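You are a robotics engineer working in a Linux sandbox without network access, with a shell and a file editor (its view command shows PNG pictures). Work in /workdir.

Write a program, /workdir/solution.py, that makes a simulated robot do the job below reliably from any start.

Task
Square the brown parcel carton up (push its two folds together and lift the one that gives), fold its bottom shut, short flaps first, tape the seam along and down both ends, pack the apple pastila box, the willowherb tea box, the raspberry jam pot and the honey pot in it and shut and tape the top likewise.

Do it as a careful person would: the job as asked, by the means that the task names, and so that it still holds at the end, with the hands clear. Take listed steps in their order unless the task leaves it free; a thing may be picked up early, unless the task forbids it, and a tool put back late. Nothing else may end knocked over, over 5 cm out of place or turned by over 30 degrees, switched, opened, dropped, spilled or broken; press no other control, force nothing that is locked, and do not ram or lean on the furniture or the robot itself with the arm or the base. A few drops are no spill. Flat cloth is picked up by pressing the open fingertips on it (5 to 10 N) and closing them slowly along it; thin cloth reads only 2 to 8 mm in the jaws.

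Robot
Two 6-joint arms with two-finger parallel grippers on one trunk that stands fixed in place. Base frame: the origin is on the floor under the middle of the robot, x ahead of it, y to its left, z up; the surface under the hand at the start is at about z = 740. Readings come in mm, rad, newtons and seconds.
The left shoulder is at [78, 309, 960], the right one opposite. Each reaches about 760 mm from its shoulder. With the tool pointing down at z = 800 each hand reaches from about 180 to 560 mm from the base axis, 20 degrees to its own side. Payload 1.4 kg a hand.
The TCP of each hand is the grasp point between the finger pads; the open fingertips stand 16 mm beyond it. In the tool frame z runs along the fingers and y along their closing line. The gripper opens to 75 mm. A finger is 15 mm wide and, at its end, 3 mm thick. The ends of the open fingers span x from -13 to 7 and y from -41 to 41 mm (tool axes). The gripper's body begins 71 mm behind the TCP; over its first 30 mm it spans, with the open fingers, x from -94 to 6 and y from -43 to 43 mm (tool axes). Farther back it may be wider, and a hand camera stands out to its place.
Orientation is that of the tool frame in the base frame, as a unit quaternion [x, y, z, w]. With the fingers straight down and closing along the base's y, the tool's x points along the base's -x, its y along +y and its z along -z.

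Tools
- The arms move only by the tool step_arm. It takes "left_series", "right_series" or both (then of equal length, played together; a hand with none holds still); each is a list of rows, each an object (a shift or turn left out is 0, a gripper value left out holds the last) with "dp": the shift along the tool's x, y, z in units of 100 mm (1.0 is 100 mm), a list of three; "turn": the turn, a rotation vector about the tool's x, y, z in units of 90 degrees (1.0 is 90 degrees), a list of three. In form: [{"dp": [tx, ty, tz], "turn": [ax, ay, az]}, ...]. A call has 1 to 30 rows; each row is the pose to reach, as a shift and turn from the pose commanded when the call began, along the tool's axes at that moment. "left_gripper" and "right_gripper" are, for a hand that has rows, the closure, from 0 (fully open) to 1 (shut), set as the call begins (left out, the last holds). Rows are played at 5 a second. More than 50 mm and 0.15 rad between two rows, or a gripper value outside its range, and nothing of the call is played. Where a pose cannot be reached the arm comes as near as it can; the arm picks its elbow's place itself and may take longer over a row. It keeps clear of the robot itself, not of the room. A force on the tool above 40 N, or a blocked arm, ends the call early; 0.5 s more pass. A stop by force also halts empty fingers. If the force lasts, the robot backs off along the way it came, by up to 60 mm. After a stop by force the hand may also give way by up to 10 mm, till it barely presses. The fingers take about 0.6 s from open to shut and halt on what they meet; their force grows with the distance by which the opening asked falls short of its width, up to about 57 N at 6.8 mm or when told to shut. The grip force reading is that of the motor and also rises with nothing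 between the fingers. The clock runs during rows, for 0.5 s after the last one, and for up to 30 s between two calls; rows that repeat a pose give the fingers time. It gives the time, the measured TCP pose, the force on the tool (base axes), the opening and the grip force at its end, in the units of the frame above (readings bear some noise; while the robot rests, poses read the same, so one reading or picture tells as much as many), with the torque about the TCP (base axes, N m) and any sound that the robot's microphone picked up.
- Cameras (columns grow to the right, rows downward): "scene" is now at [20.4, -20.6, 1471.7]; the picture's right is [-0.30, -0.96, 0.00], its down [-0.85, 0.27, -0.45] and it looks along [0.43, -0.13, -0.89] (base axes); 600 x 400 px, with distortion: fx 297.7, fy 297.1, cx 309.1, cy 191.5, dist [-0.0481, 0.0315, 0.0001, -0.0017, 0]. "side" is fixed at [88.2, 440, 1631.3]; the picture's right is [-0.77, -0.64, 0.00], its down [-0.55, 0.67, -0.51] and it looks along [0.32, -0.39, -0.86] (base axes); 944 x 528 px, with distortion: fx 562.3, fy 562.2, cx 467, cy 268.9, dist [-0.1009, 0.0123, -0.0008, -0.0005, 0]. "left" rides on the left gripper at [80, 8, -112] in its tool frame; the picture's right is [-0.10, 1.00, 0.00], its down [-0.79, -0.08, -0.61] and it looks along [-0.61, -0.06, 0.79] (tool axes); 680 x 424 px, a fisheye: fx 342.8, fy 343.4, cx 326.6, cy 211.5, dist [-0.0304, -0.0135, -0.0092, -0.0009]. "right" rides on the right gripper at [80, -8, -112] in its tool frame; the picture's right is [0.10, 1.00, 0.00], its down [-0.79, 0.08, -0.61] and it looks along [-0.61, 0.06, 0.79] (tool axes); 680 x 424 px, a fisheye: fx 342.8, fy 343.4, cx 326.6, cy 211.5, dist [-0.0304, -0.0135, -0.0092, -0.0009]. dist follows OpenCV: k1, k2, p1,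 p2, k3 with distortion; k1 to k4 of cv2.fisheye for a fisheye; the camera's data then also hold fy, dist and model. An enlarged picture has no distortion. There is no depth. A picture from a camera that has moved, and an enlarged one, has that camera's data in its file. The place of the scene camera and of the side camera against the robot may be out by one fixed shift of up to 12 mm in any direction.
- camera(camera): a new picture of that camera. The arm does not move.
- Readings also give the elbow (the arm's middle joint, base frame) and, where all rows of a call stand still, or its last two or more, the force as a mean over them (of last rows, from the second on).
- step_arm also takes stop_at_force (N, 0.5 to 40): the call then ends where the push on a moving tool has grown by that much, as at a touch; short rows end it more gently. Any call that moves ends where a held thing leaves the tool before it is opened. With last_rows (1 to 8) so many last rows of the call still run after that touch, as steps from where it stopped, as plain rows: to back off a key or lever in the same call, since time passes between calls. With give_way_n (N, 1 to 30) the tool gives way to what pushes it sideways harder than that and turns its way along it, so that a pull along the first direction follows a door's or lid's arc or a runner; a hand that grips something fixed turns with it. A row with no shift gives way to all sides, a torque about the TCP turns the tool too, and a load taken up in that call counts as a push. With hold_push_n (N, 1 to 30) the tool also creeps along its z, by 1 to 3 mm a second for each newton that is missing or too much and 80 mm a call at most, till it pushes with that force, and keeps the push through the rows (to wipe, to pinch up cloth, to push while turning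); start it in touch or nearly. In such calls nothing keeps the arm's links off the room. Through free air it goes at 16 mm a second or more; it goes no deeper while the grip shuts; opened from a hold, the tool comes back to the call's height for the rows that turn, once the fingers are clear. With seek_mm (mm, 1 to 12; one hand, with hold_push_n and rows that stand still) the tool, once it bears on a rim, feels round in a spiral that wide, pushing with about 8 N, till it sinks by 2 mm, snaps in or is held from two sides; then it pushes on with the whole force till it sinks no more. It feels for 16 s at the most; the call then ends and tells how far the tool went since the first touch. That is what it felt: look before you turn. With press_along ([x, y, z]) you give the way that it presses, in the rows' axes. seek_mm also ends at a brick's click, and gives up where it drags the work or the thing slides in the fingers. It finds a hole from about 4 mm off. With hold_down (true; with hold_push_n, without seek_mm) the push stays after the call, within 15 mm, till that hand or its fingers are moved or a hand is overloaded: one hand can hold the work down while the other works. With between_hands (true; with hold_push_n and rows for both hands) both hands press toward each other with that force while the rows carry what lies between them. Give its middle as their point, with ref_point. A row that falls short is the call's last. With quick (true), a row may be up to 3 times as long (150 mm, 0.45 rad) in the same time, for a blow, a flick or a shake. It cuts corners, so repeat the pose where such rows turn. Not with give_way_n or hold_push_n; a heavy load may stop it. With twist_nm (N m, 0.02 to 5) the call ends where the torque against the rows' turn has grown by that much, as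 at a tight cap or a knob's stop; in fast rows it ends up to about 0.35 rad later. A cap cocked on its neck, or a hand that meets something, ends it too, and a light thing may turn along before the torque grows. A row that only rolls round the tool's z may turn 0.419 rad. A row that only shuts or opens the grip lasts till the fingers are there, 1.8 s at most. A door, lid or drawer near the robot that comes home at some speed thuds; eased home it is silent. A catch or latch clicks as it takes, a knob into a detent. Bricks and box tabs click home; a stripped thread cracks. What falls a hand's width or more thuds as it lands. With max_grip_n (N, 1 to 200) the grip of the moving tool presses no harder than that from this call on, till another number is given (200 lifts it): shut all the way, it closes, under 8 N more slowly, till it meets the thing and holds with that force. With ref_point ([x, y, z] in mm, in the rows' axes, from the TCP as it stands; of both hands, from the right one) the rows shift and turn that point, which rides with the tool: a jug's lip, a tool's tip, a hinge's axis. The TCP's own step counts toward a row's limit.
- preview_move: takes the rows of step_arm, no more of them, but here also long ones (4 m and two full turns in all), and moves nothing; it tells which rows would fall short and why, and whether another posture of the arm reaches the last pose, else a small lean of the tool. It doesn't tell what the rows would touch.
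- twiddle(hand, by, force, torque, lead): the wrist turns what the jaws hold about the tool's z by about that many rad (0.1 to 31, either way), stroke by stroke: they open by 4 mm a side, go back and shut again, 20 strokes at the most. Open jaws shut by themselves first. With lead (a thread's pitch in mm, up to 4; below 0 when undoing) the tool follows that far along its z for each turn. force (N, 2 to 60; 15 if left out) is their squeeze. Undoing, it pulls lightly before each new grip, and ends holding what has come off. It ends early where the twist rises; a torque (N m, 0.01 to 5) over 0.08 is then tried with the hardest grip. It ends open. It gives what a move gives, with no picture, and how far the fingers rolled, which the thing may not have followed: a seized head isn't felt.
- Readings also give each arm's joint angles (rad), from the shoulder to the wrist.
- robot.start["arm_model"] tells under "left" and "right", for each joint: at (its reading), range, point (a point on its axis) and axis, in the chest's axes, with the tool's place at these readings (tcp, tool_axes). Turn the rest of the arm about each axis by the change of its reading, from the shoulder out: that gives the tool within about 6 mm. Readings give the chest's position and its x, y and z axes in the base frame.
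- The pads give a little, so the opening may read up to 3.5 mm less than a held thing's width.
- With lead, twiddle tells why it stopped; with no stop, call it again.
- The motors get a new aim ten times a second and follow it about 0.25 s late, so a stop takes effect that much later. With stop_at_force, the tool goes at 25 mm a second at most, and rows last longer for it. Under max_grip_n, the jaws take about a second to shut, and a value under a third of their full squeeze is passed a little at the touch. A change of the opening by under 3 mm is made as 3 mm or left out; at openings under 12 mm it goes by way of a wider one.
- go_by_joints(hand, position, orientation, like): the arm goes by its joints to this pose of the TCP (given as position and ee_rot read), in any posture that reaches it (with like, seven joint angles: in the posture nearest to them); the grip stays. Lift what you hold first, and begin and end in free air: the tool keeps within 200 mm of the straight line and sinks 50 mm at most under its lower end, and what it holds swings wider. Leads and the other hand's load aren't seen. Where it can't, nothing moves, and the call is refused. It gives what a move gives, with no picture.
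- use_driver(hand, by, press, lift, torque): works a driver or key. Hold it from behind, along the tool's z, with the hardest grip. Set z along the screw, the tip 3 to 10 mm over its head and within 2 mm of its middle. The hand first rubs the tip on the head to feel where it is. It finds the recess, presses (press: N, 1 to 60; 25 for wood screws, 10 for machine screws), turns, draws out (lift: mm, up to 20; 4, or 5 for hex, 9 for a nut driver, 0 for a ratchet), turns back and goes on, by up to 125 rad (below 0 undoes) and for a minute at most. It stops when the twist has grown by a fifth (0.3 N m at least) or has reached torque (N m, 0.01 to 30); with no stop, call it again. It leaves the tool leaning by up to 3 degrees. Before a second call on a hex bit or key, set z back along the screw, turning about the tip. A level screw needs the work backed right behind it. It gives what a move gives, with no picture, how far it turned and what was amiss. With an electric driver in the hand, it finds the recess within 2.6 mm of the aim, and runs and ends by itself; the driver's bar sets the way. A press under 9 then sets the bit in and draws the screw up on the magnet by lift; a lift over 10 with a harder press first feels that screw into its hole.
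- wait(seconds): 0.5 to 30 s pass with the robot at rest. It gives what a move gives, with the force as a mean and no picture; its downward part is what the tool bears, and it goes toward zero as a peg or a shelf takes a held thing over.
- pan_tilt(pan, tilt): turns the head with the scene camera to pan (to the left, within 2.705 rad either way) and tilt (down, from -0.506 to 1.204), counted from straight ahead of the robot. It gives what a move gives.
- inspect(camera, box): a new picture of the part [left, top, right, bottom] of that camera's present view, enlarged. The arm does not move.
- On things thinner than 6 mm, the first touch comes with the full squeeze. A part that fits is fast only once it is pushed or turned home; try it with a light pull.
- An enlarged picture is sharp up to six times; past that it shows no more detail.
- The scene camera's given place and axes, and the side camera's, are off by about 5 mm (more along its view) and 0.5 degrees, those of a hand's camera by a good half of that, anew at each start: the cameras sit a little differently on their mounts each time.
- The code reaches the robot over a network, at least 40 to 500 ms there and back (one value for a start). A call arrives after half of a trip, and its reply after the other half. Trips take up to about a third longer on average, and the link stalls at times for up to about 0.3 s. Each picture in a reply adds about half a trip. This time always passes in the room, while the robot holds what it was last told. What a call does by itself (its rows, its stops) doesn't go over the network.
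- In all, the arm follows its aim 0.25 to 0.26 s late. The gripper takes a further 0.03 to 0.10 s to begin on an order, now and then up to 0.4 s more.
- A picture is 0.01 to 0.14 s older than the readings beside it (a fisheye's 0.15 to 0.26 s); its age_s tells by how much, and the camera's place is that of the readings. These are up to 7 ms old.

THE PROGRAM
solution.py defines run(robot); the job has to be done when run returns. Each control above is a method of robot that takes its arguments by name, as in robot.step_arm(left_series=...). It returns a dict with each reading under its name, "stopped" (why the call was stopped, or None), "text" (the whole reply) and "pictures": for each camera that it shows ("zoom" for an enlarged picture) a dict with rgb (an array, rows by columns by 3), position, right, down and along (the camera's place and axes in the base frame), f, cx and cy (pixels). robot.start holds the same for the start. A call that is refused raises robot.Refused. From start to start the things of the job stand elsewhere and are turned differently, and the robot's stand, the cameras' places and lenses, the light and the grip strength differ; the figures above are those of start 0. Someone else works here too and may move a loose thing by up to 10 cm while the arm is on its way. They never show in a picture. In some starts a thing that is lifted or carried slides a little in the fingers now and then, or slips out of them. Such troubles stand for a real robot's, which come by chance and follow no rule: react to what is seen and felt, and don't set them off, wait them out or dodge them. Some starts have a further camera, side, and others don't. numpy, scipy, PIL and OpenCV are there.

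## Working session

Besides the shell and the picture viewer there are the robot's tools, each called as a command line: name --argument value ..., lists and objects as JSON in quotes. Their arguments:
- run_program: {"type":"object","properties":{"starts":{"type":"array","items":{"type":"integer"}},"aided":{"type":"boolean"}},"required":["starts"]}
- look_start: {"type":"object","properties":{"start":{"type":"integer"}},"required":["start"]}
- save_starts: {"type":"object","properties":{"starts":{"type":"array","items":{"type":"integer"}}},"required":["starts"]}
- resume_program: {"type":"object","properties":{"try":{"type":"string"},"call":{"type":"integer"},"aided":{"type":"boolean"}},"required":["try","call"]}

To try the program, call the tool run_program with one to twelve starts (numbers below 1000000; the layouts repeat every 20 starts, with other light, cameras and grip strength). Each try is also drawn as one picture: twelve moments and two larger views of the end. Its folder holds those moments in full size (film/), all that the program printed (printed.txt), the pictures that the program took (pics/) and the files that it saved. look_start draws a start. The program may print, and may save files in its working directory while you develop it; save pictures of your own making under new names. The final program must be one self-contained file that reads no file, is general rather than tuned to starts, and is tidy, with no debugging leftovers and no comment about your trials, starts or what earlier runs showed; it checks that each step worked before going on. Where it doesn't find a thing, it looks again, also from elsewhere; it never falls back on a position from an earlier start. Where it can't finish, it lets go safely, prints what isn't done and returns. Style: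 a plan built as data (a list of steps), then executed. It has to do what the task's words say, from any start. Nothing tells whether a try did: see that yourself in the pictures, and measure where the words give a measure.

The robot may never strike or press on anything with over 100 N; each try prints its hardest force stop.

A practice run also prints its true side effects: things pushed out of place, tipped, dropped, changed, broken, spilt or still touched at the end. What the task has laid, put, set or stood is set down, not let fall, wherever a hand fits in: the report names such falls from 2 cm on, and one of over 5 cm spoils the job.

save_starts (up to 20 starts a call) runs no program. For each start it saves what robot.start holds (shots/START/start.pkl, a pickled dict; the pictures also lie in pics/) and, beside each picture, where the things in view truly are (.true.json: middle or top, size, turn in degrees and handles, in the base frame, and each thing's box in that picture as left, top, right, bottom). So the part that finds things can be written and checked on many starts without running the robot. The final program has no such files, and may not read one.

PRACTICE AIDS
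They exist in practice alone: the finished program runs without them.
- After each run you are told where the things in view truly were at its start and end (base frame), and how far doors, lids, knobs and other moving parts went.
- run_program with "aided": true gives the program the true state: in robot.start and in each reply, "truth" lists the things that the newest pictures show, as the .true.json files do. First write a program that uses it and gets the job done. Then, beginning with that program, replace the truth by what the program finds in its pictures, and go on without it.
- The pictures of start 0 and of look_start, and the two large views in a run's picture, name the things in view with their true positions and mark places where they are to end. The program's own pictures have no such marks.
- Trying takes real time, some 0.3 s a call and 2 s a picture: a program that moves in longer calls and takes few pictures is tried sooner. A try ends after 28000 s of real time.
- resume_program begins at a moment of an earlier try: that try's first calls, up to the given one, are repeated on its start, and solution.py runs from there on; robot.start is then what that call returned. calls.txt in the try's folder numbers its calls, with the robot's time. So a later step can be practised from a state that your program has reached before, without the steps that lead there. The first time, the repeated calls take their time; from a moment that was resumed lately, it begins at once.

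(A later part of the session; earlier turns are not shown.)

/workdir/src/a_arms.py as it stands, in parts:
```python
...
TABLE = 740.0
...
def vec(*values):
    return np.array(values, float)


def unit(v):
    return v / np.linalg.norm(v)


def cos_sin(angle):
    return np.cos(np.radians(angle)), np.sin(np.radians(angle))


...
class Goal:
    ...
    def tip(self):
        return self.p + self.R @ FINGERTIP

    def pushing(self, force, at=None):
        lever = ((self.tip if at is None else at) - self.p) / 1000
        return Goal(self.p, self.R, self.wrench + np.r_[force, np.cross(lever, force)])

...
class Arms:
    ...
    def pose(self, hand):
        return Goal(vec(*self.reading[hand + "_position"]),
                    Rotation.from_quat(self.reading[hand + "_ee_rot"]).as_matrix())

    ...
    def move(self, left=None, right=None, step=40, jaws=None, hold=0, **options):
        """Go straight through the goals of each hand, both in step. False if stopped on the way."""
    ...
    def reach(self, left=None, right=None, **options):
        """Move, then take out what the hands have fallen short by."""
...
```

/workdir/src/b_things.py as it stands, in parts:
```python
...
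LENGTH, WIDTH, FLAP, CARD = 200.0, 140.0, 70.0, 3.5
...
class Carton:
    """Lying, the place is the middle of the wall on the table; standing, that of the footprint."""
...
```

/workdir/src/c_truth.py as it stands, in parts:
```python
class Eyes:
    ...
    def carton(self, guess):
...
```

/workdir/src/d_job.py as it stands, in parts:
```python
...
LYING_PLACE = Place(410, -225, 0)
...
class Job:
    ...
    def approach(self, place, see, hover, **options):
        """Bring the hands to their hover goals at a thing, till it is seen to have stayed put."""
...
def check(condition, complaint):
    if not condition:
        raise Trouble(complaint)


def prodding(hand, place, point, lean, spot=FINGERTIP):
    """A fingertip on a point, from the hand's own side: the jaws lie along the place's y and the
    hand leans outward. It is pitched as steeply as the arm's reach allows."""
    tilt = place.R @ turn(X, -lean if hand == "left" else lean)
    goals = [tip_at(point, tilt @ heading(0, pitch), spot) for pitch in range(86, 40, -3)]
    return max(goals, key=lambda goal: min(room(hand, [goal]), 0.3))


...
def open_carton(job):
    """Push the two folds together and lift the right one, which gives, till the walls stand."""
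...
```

```bash
cd /workdir && cat src/c_truth.py src/d_job.py src/z_dev.py mk.sh last.sh pic.sh
```

```text
class Eyes:
    def __init__(self, robot):
        self.robot = robot; self.dir = None
    def look(self, P, k=2.3):
        d = P - vec(0, 0, 1472); a = vec(np.arctan2(d[1], d[0]), min(1.2, np.arctan2(-d[2], np.hypot(d[0], d[1]))))
        if self.dir is None or np.abs(a - self.dir).max() > 0.06:
            self.robot.pan_tilt(pan=float(a[0]), tilt=float(a[1])); self.dir = a
        self.robot.inspect(camera="scene", box=[int(309 - 300 / k), int(200 - 200 / k), int(309 + 300 / k), int(200 + 200 / k)])
        self.robot.camera(camera="scene")
        return {k.replace('brown parcel carton', '').strip(): t for k, t in self.robot.T.items() if t['n'] == self.robot.n}
    def carton(self, guess):
        T = self.look(guess.place.at(0, -60 if guess.corner < 20 else 0, 0 if guess.corner < 20 else 100))
        if getattr(self.robot.robot, 'dry', False) is True: return self.robot.robot.find('carton', guess)
        lw = T['left wall']['now'] if 'left wall' in T else T['right wall']['now'] if 'right wall' in T else 180 - T['back wall']['now']
        c = T['']; yaw = wrap(c['yaw'] + 90, 180)
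        if not guess.end_up: return Carton(Place(*c['centre'][:2], yaw), "", lw)
        C = (vec(*c['centre']) + vec(*T['back wall']['centre'])) / 2
        fl = [T.get(f'{k} {guess.end_up} flap', {}).get('now', g) for k, g in zip(('left', 'right') + (('back', 'front') if guess.end_up == 'bottom' else ('front', 'back')), guess.flaps)]
        if abs(C[2] - TABLE - MIDDLE_HEIGHT[guess.end_up]) > 12: raise Trouble(f'carton not standing {C}')
        return Carton(Place(*C[:2], yaw), guess.end_up, lw, tuple(fl))
    def gun(self, guess):
        T = self.look(guess.at())
        if getattr(self.robot.robot, 'dry', False) is True: return self.robot.robot.find('gun', guess)
        g = T['red tape gun']; return Place(*g['centre'][:2], g['yaw'])
    def good(self, good, guess):
        T = self.look(guess.at())
        if getattr(self.robot.robot, 'dry', False) is True: return self.robot.robot.find(good.name, guess)
        g = T[good.name]; return Place(*g['centre'][:2], wrap(g['yaw'] + 90, 180))


# ---------------------------------------------------------------- the job

PARKED = {"left": Goal(vec(280, 480, 980), heading(35, 80)),
          "right": Goal(vec(190, -570, 990), heading(-65, 80))}
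# Where the arms reach best for each part of the work.
FLAT_PLACE = Place(415, -210, 0)
LYING_PLACE = Place(410, -225, 0)
FOLDING_PLACE = Place(425, -195, 0)
PACKING_PLACE = Place(340, -135, 33)
GUN_PLACE = Place(420, -620, 38)


class Job:
    """What is known of the robot and the things while the plan runs."""

    def __init__(self, robot):
        self.arms, self.eyes = Arms(robot), Eyes(robot)
        self.carton = Carton(Place(440, -160))
        self.gun = self.gun_home = Place(470, -560)
        self.gun_grasp = None

    def see_carton(self, **expected):
        self.carton = self.eyes.carton(replace(self.carton, **expected))
        return self.carton.place

    def see_gun(self):
        self.gun = self.eyes.gun(self.gun)
        return self.gun

    def approach(self, place, see, hover, **options):
        """Bring the hands to their hover goals at a thing, till it is seen to have stayed put."""
        for _ in range(3):
            self.arms.swing(**hover(place), **options)
            place, before = see(), place
            if place.near(before, 12, 6):
                break
        return place


def check(condition, complaint):
    if not condition:
        raise Trouble(complaint)


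def prodding(hand, place, point, lean, spot=FINGERTIP):
    """A fingertip on a point, from the hand's own side: the jaws lie along the place's y and the
    hand leans outward. It is pitched as steeply as the arm's reach allows."""
    tilt = place.R @ turn(X, -lean if hand == "left" else lean)
    goals = [tip_at(point, tilt @ heading(0, pitch), spot) for pitch in range(86, 40, -3)]
    return max(goals, key=lambda goal: min(room(hand, [goal]), 0.3))


def from_end(place, side, lean, tipped=0.0, flip=1):
    """Tool axes for a hand at the carton's left (1) or right (-1) end with the jaws across the
    carton, leaning outward, the fingers tipped away from the robot. With flip -1 the sloping
    edge of the fingers is on the outside."""
    (c, s), (ct, st) = cos_sin(lean), cos_sin(tipped)
    down, outward = vec(st, 0, -ct), side * Y
    x, z = flip * (outward * c + down * s), down * c - outward * s
    return place.R @ np.c_[x, np.cross(z, x), z]


def look_around(job):
    job.arms.swing(**PARKED)
    job.gun_home = job.see_gun()
    job.see_carton()


def shift_gun(job, to):
    """Carry the gun by the middle of its handle to another place on the table."""
    arms = job.arms

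    def handle(place, height=0.0):
        return Goal(place.at(*HANDLE_MIDDLE) + Z * (GUN_HEIGHT + height), heading(place.yaw, 90))

    def carried(place, height):
        return handle(place, height).pushing(Z * GUN_WEIGHT, place.at(*GUN_MASS_CENTRE))

    place = job.approach(job.gun, job.see_gun, lambda at: {"right": handle(at, 85)}, jaws={"right": 62})
    arms.reach(right=handle(place, 25), step=20)
    arms.move(right=handle(place), step=15)
    arms.move(jaws={"right": 0}, hold=3, max_grip_n=200)
    arms.move(right=[carried(place, 30), carried(to, 30)], step=20)
    arms.move(right=[carried(to, 3), handle(to, -2)], step=10)
    arms.move(jaws={"right": 62}, hold=2)
    arms.move(right=handle(to, 90))
    job.gun = to


def slide_flat_carton(job):
    """Draw the flat carton with two fingertips to where both hands have room at its folds."""
    arms = job.arms

    def fingers(place, height, force=0.0):
        return tip_at(place.at(0, -70, 2 * CARD + height), heading(place.yaw, 90)).pushing(-Z * force)

    place = job.approach(job.carton.place, job.see_carton, lambda at: {"right": fingers(at, 85)},
                         jaws={"right": 75})
    arms.move(right=[fingers(place, 15), fingers(place, 0, 6)], step=15)
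    arms.move(right=fingers(FLAT_PLACE, 0, 6), step=12)
    arms.move(right=fingers(FLAT_PLACE, 70), step=20)
    job.see_carton(place=FLAT_PLACE)


def open_carton(job):
    """Push the two folds together and lift the right one, which gives, till the walls stand."""
    arms, gape = job.arms, 15
    upper_finger = vec(4, gape / 2 + 2.5, 16)       # level with the fold when the other is on the table

    def tips(place, corner=0.0, gap=0.0, heights=(0.0, 0.0), force=0.0, down=0.0):
        c, s = cos_sin(corner)
        left = place.at(-10, LENGTH / 2 + gap, heights[0])
        right = place.at(-10, -LENGTH / 2 - WIDTH * c - gap, WIDTH * s + heights[1])
        push = unit(left - right) * force
        return {"left": prodding("left", place, left, 23 + corner / 10).pushing(-push * vec(1, 1, 0) - Z * down),
                "right": prodding("right", place, right, 24, upper_finger).pushing(
                    push - Z * (0 if corner else down))}

    place = job.approach(job.carton.place, job.see_carton, lambda at: tips(at, 0, 14, (115, 90)),
                         jaws={"left": 0, "right": gape})
    arms.reach(**tips(place, 0, 14, (20, 28)))
    arms.move(**tips(place, 0, 14, (-8, 0)), step=10)
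    low = (arms.pose("left").tip[2] - TABLE,
           (arms.pose("right").p + arms.pose("right").R @ upper_finger)[2] - TABLE)
    arms.move(**tips(place, 0, -3, low, 18, 2), step=10)
    extra = 0.0
    for corner, force, at in ((20, 14, place), (38, 11, place), (52, 8, place), (64, 6, place),
                              (76, 5, LYING_PLACE), (90, 4, LYING_PLACE)):
        arms.move(**tips(at, corner, -3, (low[0], 0), force + extra, 3), step=10)
        too_long = (np.linalg.norm(arms.pose("left").tip - arms.pose("right").tip)
                    - np.linalg.norm(arms.goal["left"].tip - arms.goal["right"].tip))
        extra = np.clip(extra + 0.12 * (too_long + 5), -2, 8)
    job.carton = Carton(LYING_PLACE, "", 92)


def set_corners(job):
    """Press the walls over beyond the square and hold them there, so that they spring back to it."""
    arms, place = job.arms, job.see_carton()

    def fold(corner, height=0.0):
        c, s = cos_sin(corner)
        return prodding("right", place, place.at(-10, -LENGTH / 2 - WIDTH * c, WIDTH * s + height), 24,
                        vec(4, 10, 16))

    def top(corner, height=0.0):
        c, s = cos_sin(corner)
        return tip_at(place.at(0, 10 - WIDTH * c, 2 * CARD + WIDTH * s + height), from_end(place, 1, 55))

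    beside = prodding("left", place, place.at(-10, 122, 60), 32)
    arms.move(right=fold(92).pushing(-Z * 3), left=Goal(arms.goal["left"].p, arms.goal["left"].R), step=15)
    arms.move(left=[beside, tip_at(place.at(0, 170, 180), top(90).R), top(110, 35)])
    arms.move(right=[fold(a).pushing(-Z * 3) for a in (102, 112)], step=12, jaws={"left": 50})
    arms.move(left=top(112).pushing(-Z * 3), step=15)
    arms.move(left=[top(a).pushing(-Z * 6) for a in (124, 135)], right=[fold(112, 20), fold(95, 50)], step=12)
    arms.wait(8)
    arms.move(left=[top(120), top(105), top(90, 5), top(90, 50)], step=12)
    arms.swing(**PARKED)
    job.see_carton(corner=90)


def stand_carton(job):
    """Lift it between two fingertips near its bottom end, so that it swings that end up."""
    arms = job.arms

    def axle(place, x, z, skew, gap=0.0, force=0.0):
        ends = {"left": place.at(x, 104 + gap, z) + skew, "right": place.at(x, -104 - gap, z) - skew}
        inward = unit(ends["right"] - ends["left"]) * force
        return {"left": prodding("left", place, ends["left"], 40).pushing(inward + Z * force / 7),
                "right": prodding("right", place, ends["right"], 35).pushing(-inward + Z * force / 7)}

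    place = job.approach(job.carton.place, job.see_carton, lambda at: axle(at, -38, 190, 0 * Z, 40),
                         jaws={"left": 0, "right": 0})
    place = Place(*place.at(0, -WIDTH / 2 * cos_sin(job.carton.corner)[0])[:2], place.yaw)
    skew = -2 - 0.5 * (90 - job.carton.corner)
    arms.reach(**axle(place, -38, 73, skew * Z, 20))
    arms.move(**axle(place, -38, 73, skew * Z, 0, 3), step=8)
    arms.move(**axle(place, -38, 110, skew * Z, 0, 3), step=10)
    arms.move(**axle(FOLDING_PLACE, -75, 185, skew * X, 0, 3), step=15)
    for x, z in ((-65, 168), (-35, 166), (0, 154)):
        arms.move(**axle(FOLDING_PLACE, x, z, skew * X, 0, 3), step=8)
    arms.move(**axle(FOLDING_PLACE, 0, 156, skew * X, 30), step=10)
    job.see_carton(place=FOLDING_PLACE, end_up="bottom")


def on_short_flap(carton, side, angle, radius, gap=0.0, force=0.0):
    """Fingertips on the outer face of a short flap."""
    c, s = cos_sin(angle)
    outward = vec(0, side * c, s)
    spot = vec(0, side * (101.75 - radius * s), radius * c - 2 * CARD) + outward * (gap + 3)
    R = (from_end(carton.place, 1, 60) if side > 0
         else from_end(carton.place, -1, 37, 38 - angle * 20 / 90, -1))
    return tip_at(carton.at(*spot), R).pushing(-carton.place.R @ outward * force)


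def across_short_flaps(carton, y, z, lean=37, force=0.0):
    """The right hand's fingertips over the left short flap and its heel over the right one."""
    goal = tip_at(carton.at(-12, y, z), from_end(carton.place, -1, lean, 18, -1))
    return goal.pushing(-Z * force).pushing(-Z * force, carton.at(-12, y - 110, z))


def on_long_flap(carton, side, angle, y=68, radius=45, force=0.0):
    """The left hand's jaws about the left corner of the far (1) or near (-1) long flap."""
    c, s = cos_sin(angle)
    hinge = vec(side * 71.75, y, -CARD)
    goal = tip_at(carton.at(*(hinge + radius * vec(-side * s, 0, c))),
                  from_end(carton.place, 1, 72, side * angle))
    return goal.pushing(-Z * force, carton.at(*hinge))


def fold_short_flaps(job):
    """Fold both at once, then let the right hand hold both down."""
    arms = job.arms

    def hover(place):
        carton = replace(job.carton, place=place)
        return {"left": on_short_flap(carton, 1, 0, 48, 35), "right": on_short_flap(carton, -1, 0, 48, 35)}

    job.approach(job.carton.place, job.see_carton, hover, jaws={"left": 45, "right": 0})
    carton = job.carton
    arms.reach(on_short_flap(carton, 1, 0, 50, 15), on_short_flap(carton, -1, 0, 50, 15))
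    for angle, force in ((0, 0), (20, 2), (45, 3), (70, 3), (88, 3)):
        arms.move(*(on_short_flap(carton, side, angle, 50, 0, force) for side in (1, -1)), step=10)
    arms.move(on_short_flap(carton, 1, 90, 32, 0, 5), across_short_flaps(carton, 0, 14, 40), step=12)
    arms.move(right=across_short_flaps(carton, 45, 14, 40), step=12)
    arms.move(right=across_short_flaps(carton, 52, -2, 37, 2), step=10)
    arms.move(left=[on_short_flap(carton, 1, 45, 50, 30), on_short_flap(carton, 1, 0, 55, 40)], step=20)


def fold_long_flap(job, side):
    """Take a long flap by its corner and crease it over the short ones."""
    arms, carton = job.arms, job.carton
    arms.reach(left=on_long_flap(carton, side, 0, 135, 52), jaws={"left": 52})
    arms.move(left=on_long_flap(carton, side, 0), step=15)
    arms.move(jaws={"left": 0}, hold=2)
    arms.move(left=[on_long_flap(carton, side, a, force=1) for a in (12, 24, 35)], step=10)
    if side > 0:
        arms.move(right=[across_short_flaps(carton, 45, 60), across_short_flaps(carton, 20, 100),
                         across_short_flaps(carton, -60, 90)], step=20)
    arms.move(left=[on_long_flap(carton, side, a, force=2) for a in (50, 68, 85)], step=10, hold=8)
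    arms.move(left=[on_long_flap(carton, side, 65, force=1), on_long_flap(carton, side, 42)], step=15)
    arms.move(jaws={"left": 19}, hold=2)
    arms.move(left=on_long_flap(carton, side, 42, 135, 55), step=20)
    flaps = (75, 75, 38, 0) if side > 0 else (80, 80, 38, 38)
    if side > 0:
        arms.swing(right=PARKED["right"])
    job.see_carton(flaps=flaps)


PLAN = [
    ("look round", look_around),
    ("lay the tape gun ready", shift_gun, GUN_PLACE),
    ("slide the flat carton clear", slide_flat_carton),
    ("open the carton", open_carton),
    ("square it", set_corners),
    ("stand it bottom up", stand_carton),
    ("fold the short bottom flaps", fold_short_flaps),
    ("fold the far bottom flap", fold_long_flap, 1),
    ("fold the near bottom flap", fold_long_flap, -1),
]


# ================================================================ DEV HARNESS
import pickle, glob, json, os, traceback, time
np.set_printoptions(precision=1, suppress=True, linewidth=200)
def I(v): return '(' + ','.join(f'{round(float(x))}' for x in v) + ')'
def log(*a, **k):
    with open('log.txt', 'a') as f: f.write(' '.join(map(str, a)) + '\n')
print = log
def tstate(T, n):
    N = {k.replace('brown parcel carton', 'c'): t for k, t in T.items() if t['n'] == n}; o = ''
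    if 'c' in N: c = N['c']; o += f"c{I(c['centre'])} y{c['yaw'] + 90:.0f} t{c['tilt']:.0f}"
    for k, t in sorted(N.items()):
        if 'now' in t and abs(t['now']) > 2.5 and 'back wall' not in k and not ('right wall' in k and 'c left wall' in N): o += ' ' + ''.join(w[0] for w in k.split()[1:3]) + f"{t['now']:.0f}"
    return o
class Proxy:
    def __init__(s, robot):
        s.robot, s.start, s.Refused, s.n, s.T, s.calls, s.job = robot, robot.start, robot.Refused, 0, {}, [], None
        s.take(robot.start)
    def take(s, r):
        for t in r.get('truth', []): s.T[t['name']] = dict(t, n=s.n)
    def __getattr__(s, name):
        def call(**kw):
            r = getattr(s.robot, name)(**kw); s.n += 1; s.take(r)
            s.calls.append(dict({k: v for k, v in r.items() if k not in ('pictures', 'text')}, n=s.n, call=name))
            for cam, p in r.get('pictures', {}).items():
                cv2.imwrite(f'v{s.n:03d}_{cam}.png', p['rgb'][..., ::-1]); s.calls[-1]['pic'] = {k: v for k, v in p.items() if k != 'rgb'}
            if name == 'step_arm':
                o = f'[{s.n}] ' + [f.name + ':' + str(f.lineno) for f in traceback.extract_stack() if f.name not in ('call', 'play', '<genexpr>', 'move', 'swing', 'reach')][-1]
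                for h in HANDS:
                    if h + '_series' in kw:
                        m = Goal(vec(*r[h + '_position']), Rotation.from_quat(r[h + '_ee_rot']).as_matrix())
                        o += f" {h[0].upper()}{I(m.tip)} e{I(m.tip - s.job.arms.goal[h].tip)} F{I(r[h + '_ft_force'])} o{r[h + '_opening']:.0f}"
                extra = [l[:130] for l in r['text'].split('\n') if 'out of reach' in l or l.startswith(('heard', 'stopped'))]
                log(o, '|', tstate(s.T, s.n), *extra)
            return r
        return call
_lead = Arms.lead
def lead(self, hand, goal):
    q, m = solve_joints(hand, goal)
    if m < 0 and getattr(lead, 'n', None) != self.robot.n: lead.n = self.robot.n; log(f'   !! reach {hand} {I(goal.p)} q{I(np.degrees(q))} {m:.2f}')
    return _lead(self, hand, goal)
Arms.lead = lead
class Saver(pickle.Pickler):
    def persistent_id(s, o):
        if isinstance(o, Proxy): return 'robot'
        if isinstance(o, type) and globals().get(o.__name__) is o and o.__module__ == __name__: return o.__name__
def run(robot):
    P = Proxy(robot); first = 0
    if RESUME:
        class Loader(pickle.Unpickler):
            def persistent_load(s, k): return P if k == 'robot' else globals()[k]
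        first = RESUME[1]; job, P.n, P.T = Loader(open(glob.glob(f'/workdir/runs/{RESUME[0]}*/ck{first}.pkl')[0], 'rb')).load()
        fresh = Job(P)
        for a, b in ((job, fresh), (job.arms, fresh.arms), (job.eyes, fresh.eyes)):
            for k, v in vars(b).items(): vars(a).setdefault(k, v)
    else: job = Job(P)
    P.job = job
    try:
        for i, (name, action, *args) in list(enumerate(PLAN)) + [(len(PLAN), ('end', None))]:
            if i < first: continue
            Saver(open(f'ck{i}.pkl', 'wb')).dump((job, P.n, P.T)); log(f'=== {i} @{P.n} {name} t={job.arms.reading["clock"]:.0f} cpu={time.process_time():.0f}')
            if action is None or i == STOP: break
            action(job, *args)
    except Trouble as e: log('TROUBLE', e)
    except Exception: log('CRASH', traceback.format_exc()[-900:])
    pickle.dump(P.calls, open('calls.pkl', 'wb'))
#!/bin/bash
# mk.sh eyes(truth|see) stop [run step] ; extra patch file in $EXTRA
cd /workdir; cat src/a_arms.py src/b_things.py src/c_$1.py src/d_job.py src/z_dev.py $EXTRA > solution.py
if [ -n "$3" ]; then echo "RESUME=('$3',$4)" >> solution.py; grep -h "=== $4 " runs/$3*/log.txt; ls -d runs/$3*; else echo "RESUME=None" >> solution.py; fi
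echo "STOP=${2:-99}" >> solution.py; python3 -m py_compile solution.py
#!/bin/bash
# last.sh [k-th last run] [grep pattern]
cd /workdir; d=$(ls -d runs/* | sort -V | tail -${1:-1} | head -1); echo "#### $d"; grep -E "${2:-.}" $d/log.txt | cut -c1-${CUT:-200}
#!/bin/bash
# pic.sh k cols width n1 n2 ... (call numbers; none = all zooms)
cd /workdir; d=$(ls -d runs/* | sort -V | tail -${1:-1} | head -1); c=$2; w=$3; shift 3
if [ $# = 0 ]; then f=$(ls $d/v*_zoom.png | tail -${N:-16}); else f=$(for n in "$@"; do ls $d/v$(printf %03d $n)_*.png; done); fi
rm -f view/a.png; python3 dev/mont.py view/a.png $c $w $f
```

```bash
cd /workdir && ls runs | tail -8 && ./last.sh 2 | tail -75
```

```text
039_start1
040_start1
041_start1
042_start1
043_start1
044_start1
045_start6
046_start19
#### runs/045_start6
=== 0 @0 look round t=0 cpu=0
[1] look_around:419 L(283,481,964) e(1,-1,-1) F(2,0,0) o75 R(193,-575,973) e(2,-3,-2) F(0,2,-1) o75 | c(432,-151,742) y10 t0
=== 1 @7 lay the tape gun ready t=4 cpu=1
[8] approach:388 R(370,-580,834) e(0,0,1) F(-4,2,0) o62 | c(432,-151,742) y10 t0
[12] shift_gun:435 R(369,-580,773) e(-1,0,0) F(0,-1,0) o62 | c(432,-151,742) y10 t0
[13] shift_gun:436 R(369,-580,750) e(-1,0,2) F(0,0,0) o62 | c(432,-151,742) y10 t0
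[14] shift_gun:437 R(368,-582,749) e(-1,-2,1) F(1,-1,2) o22 | c(432,-151,742) y10 t0
[15] shift_gun:438 R(369,-685,783) e(2,-2,5) F(-2,2,-4) o22 | c(432,-151,742) y10 t0
[16] shift_gun:439 R(367,-684,750) e(-1,-1,4) F(-1,1,3) o22 | c(432,-151,742) y10 t0
[17] shift_gun:440 R(364,-680,747) e(-4,3,1) F(-1,3,3) o62 | c(432,-151,742) y10 t0
[18] shift_gun:441 R(367,-681,837) e(-1,1,-1) F(0,1,0) o62 | c(432,-151,742) y10 t0
=== 2 @18 slide the flat carton clear t=23 cpu=1
[19] approach:388 R(442,-218,828) e(-2,2,-4) F(4,1,-1) o75 | c(432,-151,742) y10 t0
[23] slide_flat_carton:454 R(443,-217,750) e(-2,3,3) F(0,0,8) o75 | c(432,-151,743) y10 t1
[24] slide_flat_carton:455 R(424,-272,751) e(9,8,4) F(4,3,6) o75 | c(425,-199,744) y1 t1
[25] slide_flat_carton:456 R(413,-277,815) e(-2,3,-2) F(1,0,-2) o75 | c(423,-200,742) y0 t0
=== 3 @28 open the carton t=34 cpu=1
[29] approach:388 L(413,-87,856) e(0,-1,1) F(-2,1,1) o0 R(416,-464,828) e(-1,-1,1) F(1,1,0) o15 | c(423,-200,742) y0 t0
[32] open_carton:476 L(412,-89,761) e(-1,-3,1) F(-1,2,1) o0 R(417,-465,766) e(0,-2,2) F(0,0,0) o15 | c(423,-200,742) y0 t0
[33] open_carton:476 L(411,-86,758) e(-2,0,-2) F(0,1,-1) o0 R(418,-464,763) e(1,-1,-1) F(-4,2,1) o15 | c(423,-200,742) y0 t0
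[34] open_carton:477 L(411,-86,744) e(-2,0,12) F(-1,2,5) o0 R(416,-463,740) e(-1,0,4) F(0,-2,7) o15 | c(423,-200,742) y0 t0
[35] open_carton:481 L(414,-104,746) e(1,-1,2) F(-4,10,3) o0 R(415,-447,741) e(-2,0,1) F(0,-9,3) o15 | c(424,-193,742) y0 t0
[36] open_carton:481 L(414,-106,747) e(1,-3,3) F(-2,14,4) o0 R(415,-444,741) e(-2,2,1) F(2,-15,3) o14 | c(424,-193,742) y0 t0
[37] open_carton:481 L(414,-107,747) e(1,-4,4) F(-2,20,3) o0 R(415,-441,741) e(-2,5,1) F(0,-19,4) o14 | c(424,-193,742) y0 t0
[38] open_carton:483 L(414,-106,747) e(1,-3,4) F(4,10,2) o0 R(412,-441,761) e(-5,2,-4) F(2,-17,-1) o14 | c(423,-193,742) y-1 t0 lw10
[39] open_carton:483 L(414,-106,747) e(1,-3,4) F(3,11,5) o0 R(413,-430,796) e(-4,3,0) F(2,-15,4) o14 | c(423,-193,742) y-1 t0 lw25
[40] open_carton:483 L(414,-105,747) e(1,-2,4) F(3,12,3) o0 R(411,-397,838) e(-6,16,12) F(3,-14,9) o15 | c(423,-194,742) y-1 t0 lw49
[41] open_carton:483 L(413,-138,759) e(0,-35,16) F(0,1,-1) o0 R(401,-325,872) e(-16,62,21) F(0,-3,4) o15 | c(417,-230,749) y-4 t4 lw100
[42] open_carton:485 L(408,-132,754) e(-5,-29,1) F(2,0,-2) o0 R(401,-315,874) e(-16,39,0) F(0,-2,1) o15 | c(414,-230,742) y-3 t0 lw100
[43] open_carton:486 L(400,-145,755) e(0,-17,2) F(1,3,-1) o0 R(393,-329,876) e(-11,26,-4) F(3,-4,0) o15 | c(407,-241,743) y-4 t0 lw100
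[44] open_carton:487 L(399,-138,747) e(-1,-10,3) F(0,6,4) o0 R(398,-313,872) e(-6,13,-4) F(2,-4,2) o15 | c(409,-242,742) y-3 t0 lw106
=== 4 @44 square it t=58 cpu=1
[48] set_corners:505 L(402,-135,747) e(2,-7,3) F(1,-1,2) o0 R(397,-340,876) e(-1,5,-1) F(2,-1,4) o15 | c(409,-242,742) y-3 t0 lw97
[49] set_corners:506 L(411,-182,912) e(-1,2,-1) F(0,3,-1) o0 | c(409,-242,742) y-3 t0 lw97
[50] set_corners:507 L(412,-182,912) e(0,2,-1) F(-1,2,1) o50 R(396,-293,865) e(-4,5,-1) F(1,-1,4) o15 | c(409,-242,742) y-3 t0 lw115
[51] set_corners:508 L(412,-177,873) e(0,2,-4) F(0,0,4) o50 | c(409,-243,742) y-3 t0 lw126
[52] set_corners:509 L(421,-135,855) e(6,-2,9) F(2,0,7) o50 R(398,-337,924) e(0,1,-2) F(0,0,0) o15 | c(409,-242,754) y-3 t7 lw135
[54] set_corners:511 L(412,-229,941) e(2,3,4) F(2,-2,0) o50 | c(409,-243,742) y-3 t0 lw92
[55] set_corners:512 L(281,481,964) e(-2,-1,-1) F(3,1,1) o50 R(190,-570,974) e(-1,2,0) F(1,-2,0) o15 | c(409,-243,742) y-3 t0 rw92
=== 5 @57 stand it bottom up t=88 cpu=1
[58] approach:388 L(386,-98,921) e(0,-1,1) F(-1,2,0) o0 R(369,-385,940) e(-3,0,0) F(-1,2,0) o0 | c(409,-243,742) y-3 t0 lw92
[61] stand_carton:529 L(386,-115,808) e(0,0,0) F(0,2,2) o0 R(371,-362,822) e(-2,1,-2) F(-3,1,0) o0 | c(409,-243,742) y-3 t0 lw92
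[62] stand_carton:529 R(371,-363,822) e(-1,0,-2) F(-3,1,2) o0 | c(409,-243,742) y-3 t0 lw92
[63] stand_carton:530 L(385,-139,816) e(1,-2,8) F(0,3,0) o0 R(376,-340,826) e(2,1,2) F(2,-7,-1) o0 | c(412,-243,742) y-3 t0 lw96
[64] stand_carton:531 L(384,-140,839) e(-1,-2,-3) F(0,2,-2) o0 R(375,-337,861) e(1,4,3) F(1,-3,0) o0 | c(397,-249,759) y-4 t8 lw101
[65] stand_carton:532 L(420,-96,936) e(0,-3,-4) F(-1,4,-2) o0 R(428,-295,944) e(-2,2,4) F(-2,-2,-1) o0 | c(358,-197,872) y-9 t64 lw102
[66] stand_carton:533 L(419,-96,895) e(2,-3,9) F(0,3,2) o0 R(434,-294,895) e(1,3,9) F(-4,-1,0) o0 | c(368,-201,837) y-7 t55 lw103
[67] stand_carton:534 L(417,-62,882) e(0,-1,-4) F(1,-1,0) o0 R(438,-328,891) e(5,1,5) F(-1,1,-1) o0 | c(313,-177,742) y3 t0 lw91
TROUBLE carton not standing [ 313.  -176.   813.5]
```

```bash
cd /workdir && ./last.sh 1 | head -50; cat dev/dry2.py
```

```text
#### runs/046_start19
=== 0 @0 look round t=0 cpu=0
[1] look_around:419 L(281,480,962) e(-1,-2,-2) F(1,1,1) o75 R(189,-572,975) e(-2,0,1) F(0,2,-1) o75 | c(420,-174,742) y-10 t0
=== 1 @7 lay the tape gun ready t=4 cpu=1
[8] approach:388 R(415,-569,837) e(3,0,4) F(-1,1,0) o62 | c(420,-174,742) y-10 t0
[12] shift_gun:435 R(412,-569,775) e(0,1,2) F(2,-2,0) o62 | c(420,-174,742) y-10 t0
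[13] shift_gun:436 R(410,-568,750) e(-1,1,2) F(0,1,1) o62 | c(420,-174,742) y-10 t0
[14] shift_gun:437 R(410,-569,748) e(-2,1,0) F(-1,1,2) o22 | c(420,-174,742) y-10 t0
[15] shift_gun:438 R(366,-686,781) e(-2,-3,3) F(-2,0,-4) o22 | c(420,-174,742) y-10 t0
[16] shift_gun:439 R(364,-686,750) e(-3,-3,4) F(3,-2,4) o22 | c(420,-174,742) y-10 t0
[17] shift_gun:440 R(365,-685,751) e(-3,-2,5) F(-1,-1,1) o62 | c(420,-174,742) y-10 t0
[18] shift_gun:441 R(364,-683,837) e(-4,0,-1) F(-2,3,-1) o62 | c(420,-174,742) y-10 t0
=== 2 @18 slide the flat carton clear t=23 cpu=1
[19] approach:388 R(408,-242,829) e(0,1,-3) F(3,-1,1) o75 | c(420,-174,742) y-10 t0
[23] slide_flat_carton:454 R(406,-242,751) e(-2,0,4) F(-1,1,10) o75 | c(420,-174,744) y-10 t1
[24] slide_flat_carton:455 R(411,-276,751) e(-4,4,4) F(-2,2,8) o74 | c(412,-204,745) y0 t2
[25] slide_flat_carton:456 R(412,-281,815) e(-3,-1,-2) F(-1,0,-1) o75 | c(412,-205,742) y0 t0
=== 3 @27 open the carton t=32 cpu=1
[28] approach:388 L(405,-97,858) e(3,-6,3) F(-4,4,-1) o0 R(406,-468,827) e(0,0,0) F(-2,2,-1) o14 | c(412,-205,742) y0 t0
[31] open_carton:476 L(401,-95,763) e(-1,-4,3) F(1,0,0) o0 R(404,-466,763) e(-2,2,-1) F(-3,2,0) o14 | c(412,-205,742) y0 t0
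[32] open_carton:476 L(398,-91,756) e(-4,0,-4) F(0,-1,0) o0 R(407,-470,764) e(1,-2,0) F(-3,3,0) o14 | c(412,-205,742) y0 t0
[33] open_carton:477 L(399,-93,745) e(-3,-2,13) F(-2,2,5) o0 R(409,-470,744) e(3,-2,7) F(-1,-1,6) o14 | c(412,-205,742) y0 t0
[34] open_carton:480 L(400,-200,806) e(-2,-92,61) F(-2,2,1) o0 R(384,-359,765) e(-22,92,22) F(2,-4,-2) o15 | c(414,-128,747) y-5 t2
[35] open_carton:484 L(397,-176,778) e(-5,-68,32) F(0,0,-1) o0 R(386,-364,801) e(-20,79,17) F(1,-1,-1) o14 | c(414,-128,742) y-5 t0
[36] open_carton:484 L(401,-151,762) e(-1,-43,16) F(-1,0,0) o0 R(394,-374,829) e(-12,48,7) F(2,-1,0) o14 | c(414,-128,742) y-5 t0
[37] open_carton:484 L(402,-143,761) e(0,-35,15) F(1,-3,0) o0 R(397,-367,848) e(-9,30,1) F(1,-1,1) o14 | c(414,-128,742) y-5 t0
[38] open_carton:484 L(402,-135,759) e(0,-27,14) F(1,-2,2) o0 R(400,-353,863) e(-6,20,1) F(2,-1,0) o14 | c(414,-128,742) y-5 t0
[39] open_carton:484 L(400,-139,758) e(0,-11,13) F(-2,4,4) o0 R(400,-352,871) e(-4,13,-1) F(2,-1,0) o14 | c(414,-129,742) y-5 t0
[40] open_carton:484 L(402,-137,758) e(2,-9,13) F(1,-1,5) o0 R(404,-324,876) e(0,7,-1) F(4,-2,0) o14 | c(414,-129,742) y-5 t0
=== 4 @40 square it t=50 cpu=1
[44] set_corners:505 L(403,-137,759) e(3,-9,14) F(-1,-1,2) o0 R(397,-234,866) e(-1,-2,-10) F(2,1,0) o14 | c(414,-129,742) y-5 t0
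[45] set_corners:506 L(419,-70,912) e(0,2,-1) F(-3,1,0) o0 | c(414,-128,742) y-5 t0
[46] set_corners:507 L(422,-72,913) e(3,-1,0) F(0,0,0) o50 R(401,-190,858) e(-2,-5,-8) F(-1,1,1) o14 | c(414,-128,742) y-5 t0
[47] set_corners:508 L(412,-57,857) e(-7,10,-19) F(2,0,1) o50 | c(414,-128,742) y-5 t0
[48] set_corners:509 L(410,1,811) e(-14,21,-35) F(-1,0,1) o50 R(401,-227,926) e(2,-2,1) F(0,0,-2) o14 | c(414,-128,742) y-5 t0
[50] set_corners:511 L(417,-115,930) e(2,5,-7) F(0,0,-2) o50 | c(414,-128,742) y-5 t0
[51] set_corners:512 L(283,483,964) e(1,1,-1) F(1,1,0) o50 R(191,-572,974) e(0,0,-1) F(0,1,-1) o14 | c(414,-128,742) y-5 t0
=== 5 @54 stand it bottom up t=81 cpu=1
[55] approach:388 L(391,19,931) e(2,0,1) F(-2,2,0) o0 R(361,-267,930) e(-2,1,0) F(-1,0,1) o0 | c(414,-128,742) y-5 t0
[59] stand_carton:530 L(384,-71,768) e(3,0,1) F(-3,2,1) o0 R(358,-318,859) e(-1,0,0) F(0,0,1) o0 | c(414,-128,742) y-5 t0
[60] stand_carton:530 L(384,-73,769) e(3,-2,2) F(0,0,0) o0 | c(414,-128,742) y-5 t0
[61] stand_carton:531 L(381,-105,783) e(2,-14,16) F(-2,2,1) o0 R(357,-289,859) e(-4,9,0) F(1,-2,-1) o0 | c(414,-128,742) y-5 t0
[62] stand_carton:532 L(381,-106,815) e(2,-16,11) F(0,0,-2) o0 R(359,-289,898) e(-2,9,2) F(0,1,-1) o0 | c(414,-128,742) y-5 t0
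[63] stand_carton:533 L(310,-101,934) e(6,-10,9) F(2,-3,0) o0 R(385,-287,930) e(-11,12,5) F(-2,1,-1) o0 | c(414,-128,742) y-5 t0
[64] stand_carton:535 L(320,-101,917) e(6,-10,9) F(0,-1,0) o0 R(396,-287,914) e(-10,12,6) F(-2,1,0) o0 | c(414,-128,742) y-5 t0
[65] stand_carton:535 L(350,-103,918) e(6,-12,12) F(-3,2,0) o0 R(428,-286,911) e(-8,13,5) F(0,0,0) o0 | c(414,-128,742) y-5 t0
[66] stand_carton:535 L(385,-104,906) e(6,-13,12) F(-3,2,0) o0 R(461,-285,900) e(-10,14,6) F(-3,0,0) o0 | c(414,-128,742) y-5 t0
[67] stand_carton:536 L(376,-61,891) e(-3,0,-5) F(2,-1,0) o0 R(470,-327,896) e(-1,2,0) F(-1,1,0) o0 | c(414,-128,742) y-5 t0
TROUBLE carton not standing [ 407.5 -197.5  746.5]
"""ideal dry run with clearance report: dry2.py START [verbose]"""
import sys, os, pickle, runpy, json, glob, numpy as np
from scipy.spatial.transform import Rotation as Rot
L={}; exec(open('/workdir/dev/lib0.py').read()+open('/workdir/dev/clear.py').read(),L)
S=runpy.run_path('/workdir/solution.py'); G=S['run'].__globals__
Place=S['Place']
def one(n):
    st=pickle.load(open(f'/workdir/shots/{n}/start.pkl','rb')); st['pictures']={}
    T={t['name']:t for f in glob.glob(f'/workdir/shots/{n}/pics/*.true.json') for t in json.load(open(f))['things']}
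    goods={k:T[k] for k in ('apple pastila box','willowherb tea box','raspberry jam pot','honey pot')}
    class Mock:
        class Refused(Exception): pass
        dry=True; seen=set()
        def __init__(s): s.start=st; s.s=dict(st,text='',stopped=None)
        def find(s,k,guess):
            first=k not in s.seen; s.seen.add(k)
            if k=='carton': c=T['brown parcel carton']; return S['Carton'](Place(*c['centre'][:2],c['yaw']+90)) if first else guess
            if k=='gun': g=T.get('red tape gun',dict(centre=[470,-560],yaw=(-25,0,29)[n%3])); return Place(*g['centre'][:2],g['yaw']) if first else guess
            goods.pop(k,0); return Place(*T[k]['centre'][:2],T[k]['yaw']+90)
        def step_arm(s,**k):
            for h in ('left','right'):
                if h+'_series' in k:
                    g=arms[0].goal[h]; s.s[h+'_position']=list(g.p); s.s[h+'_ee_rot']=list(Rot.from_matrix(g.R).as_quat()); nn=len(k[h+'_series'])
                    if h+'_gripper' in k: s.s[h+'_opening']=75*(1-k[h+'_gripper'])
            s.s['clock']+=nn*.2+.8
            if worst:
                w=min(worst)
                if w[0]<25: G['log']('   !! gap',w)
            worst.clear(); return dict(s.s)
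        def __getattr__(s,n): return lambda **k: dict(s.s)
    arms=[None]; worst=[]; m=Mock()
    def lead(self,hand,goal):
        arms[0]=self; out=lead0(self,hand,goal); job=self.robot.job
        try: A={h:L['armsph'](h,(g.p,g.R),m.s[h+'_opening']) for h,g in self.goal.items()}
        except TypeError: return out
        if job.gun_grasp is not None:
            g=self.goal['right']; Rg=g.R@job.gun_grasp.R.T; A['right']+=L['gunsph'](g.p+Rg@(S['ROLLER']-job.gun_grasp.p),Rg)
        worst.append(L['gap'](A['left'],A['right']))
        O=[(np.array([0,0,z]),45,'trunk') for z in range(850,1400,50)]+[(np.array([700+(z-740)*.3,y,z]),10,'card') for y in range(-175,260,30) for z in range(760,1050,30)]
        for k,t in goods.items():
            R=L['rv'](L['Z'],t['yaw']); a,b,c=t['size']; f=.7 if a==b else 1
            O+=[(np.array(t['centre'])+R@np.array([i*(a/2-10)*f,j*(b/2-10)*f,c/2-10]),12,k[:5]) for i in(-1,0,1) for j in(-1,1)]
        if job.gun_grasp is None and job.carton.corner<20 and job.gun is not job.gun_home and np.linalg.norm(goal.p-job.gun.at())>150: O+=[(job.gun.at(35.5+45*np.cos(a),7.5+45*np.sin(a),48),10,'gun') for a in np.arange(0,6.3,.3)]
        w=L['gap'](A[hand],O); worst.append((w[0]+10,*w[1:],'+10'))
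        worst.append(min((round(max(c[0]-160,c[2]-850)-r)+10,nm,'shelf+10') for c,r,nm in A[hand]))
        worst.append(min((round(c[2]-740-r)+10,nm,'table+10') for c,r,nm in A[hand] if nm not in('finger','roll','roller','handle')))
        return out
    S['Arms'].lead=lead; G['check']=lambda *a: None
    os.makedirs('/tmp/dry',exist_ok=True); os.chdir('/tmp/dry'); open('log.txt','w'); S['run'](m)
    ls=open('log.txt').read().split('\n'); print('START',n)
    for i,l in enumerate(ls):
        if '!!' in l: print(l,'  ',next(x for x in ls[i:]+['[end'] if x.startswith('['))[:28])
        elif not l.startswith(('[','===')) or 'end' in l or os.environ.get('V'): print(l[:170])
lead0=S['Arms'].lead
for n in sys.argv[1:]: one(int(n))
```

```bash
cd /workdir && python3 - <<'E'
s=open('src/d_job.py').read()
a=s.index('def open_carton'); b=s.index('def set_corners')
s=s[:a]+'''def open_carton(job):
    """Push the two folds together and lift the right one, which gives, till the walls stand."""
    arms, gape = job.arms, (15, 19, 11)[job.attempt % 3]
    upper_finger = vec(4, gape / 2 + 2.5, 16)       # level with the fold when the other is on the table

    def tips(place, corner=0.0, gap=0.0, heights=(0.0, 0.0), force=0.0):
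        c, s = cos_sin(corner)
        left = place.at(-10, LENGTH / 2 + gap, heights[0])
        right = place.at(-10, -LENGTH / 2 - WIDTH * c - gap, WIDTH * s + heights[1])
        push, down = unit(left - right) * force, Z * min(force, 2)
        return {"left": prodding("left", place, left, 23 + corner / 10).pushing(
                    -push * vec(1, 1, 0) - down - Z * force / 3),
                "right": prodding("right", place, right, 24, upper_finger).pushing(
                    push if corner else push - down)}

    def too_far_apart():
        return (np.linalg.norm(arms.pose("left").tip - arms.pose("right").tip)
                - np.linalg.norm(arms.goal["left"].tip - arms.goal["right"].tip))

    place = job.approach(job.carton.place, job.see_carton, lambda at: tips(at, 0, 14, (115, 90)),
                         jaws={"left": 0, "right": gape})
    arms.reach(**tips(place, 0, 14, (20, 28)))
    arms.move(**tips(place, 0, 14, (-8, 0)), step=10)
    low = (arms.pose("left").tip[2] - TABLE,
           (arms.pose("right").p + arms.pose("right").R @ upper_finger)[2] - TABLE)
    for force in (6, 12, 18):
        arms.move(**tips(place, 0, -3, low, force), step=5)
        check(too_far_apart() > -25, "a fingertip slipped off a fold")
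    extra = 0.0
    for corner, force, at in ((20, 14, place), (38, 11, place), (52, 8, place), (64, 6, place),
                              (76, 5, LYING_PLACE), (90, 4, LYING_PLACE)):
        arms.move(**tips(at, corner, -3, (low[0], 0), force + extra), step=10)
        extra = np.clip(extra + 0.12 * (too_far_apart() + 5), -2, 8)
    job.carton = Carton(LYING_PLACE, "", 92)


'''+s[b:]
s=s.replace("        self.gun_grasp = None\n","        self.gun_grasp = None\n        self.attempt = 0\n")
open('src/d_job.py','w').write(s)
E
./mk.sh truth 99 && python3 dev/dry2.py 19 | tail -20
```

```text
START 19
   !! gap (23, 'plate', 'honey', '+10')    [32] open_carton:483 L(405,-
   !! gap (15, 'plate', 'gun', '+10')    [33] open_carton:487 L(405,-
   !! gap (18, 'plate', 'gun', '+10')    [34] open_carton:487 L(405,-
   !! gap (18, 'plate', 'gun', '+10')    [35] open_carton:487 L(405,-
   !! gap (14, 'finger', 'finger')    [80] fold_short_flaps:586 R(
   !! gap (23, 'finger', 'finger')    [81] fold_short_flaps:587 L(
=== 9 @103 end t=141 cpu=2
```

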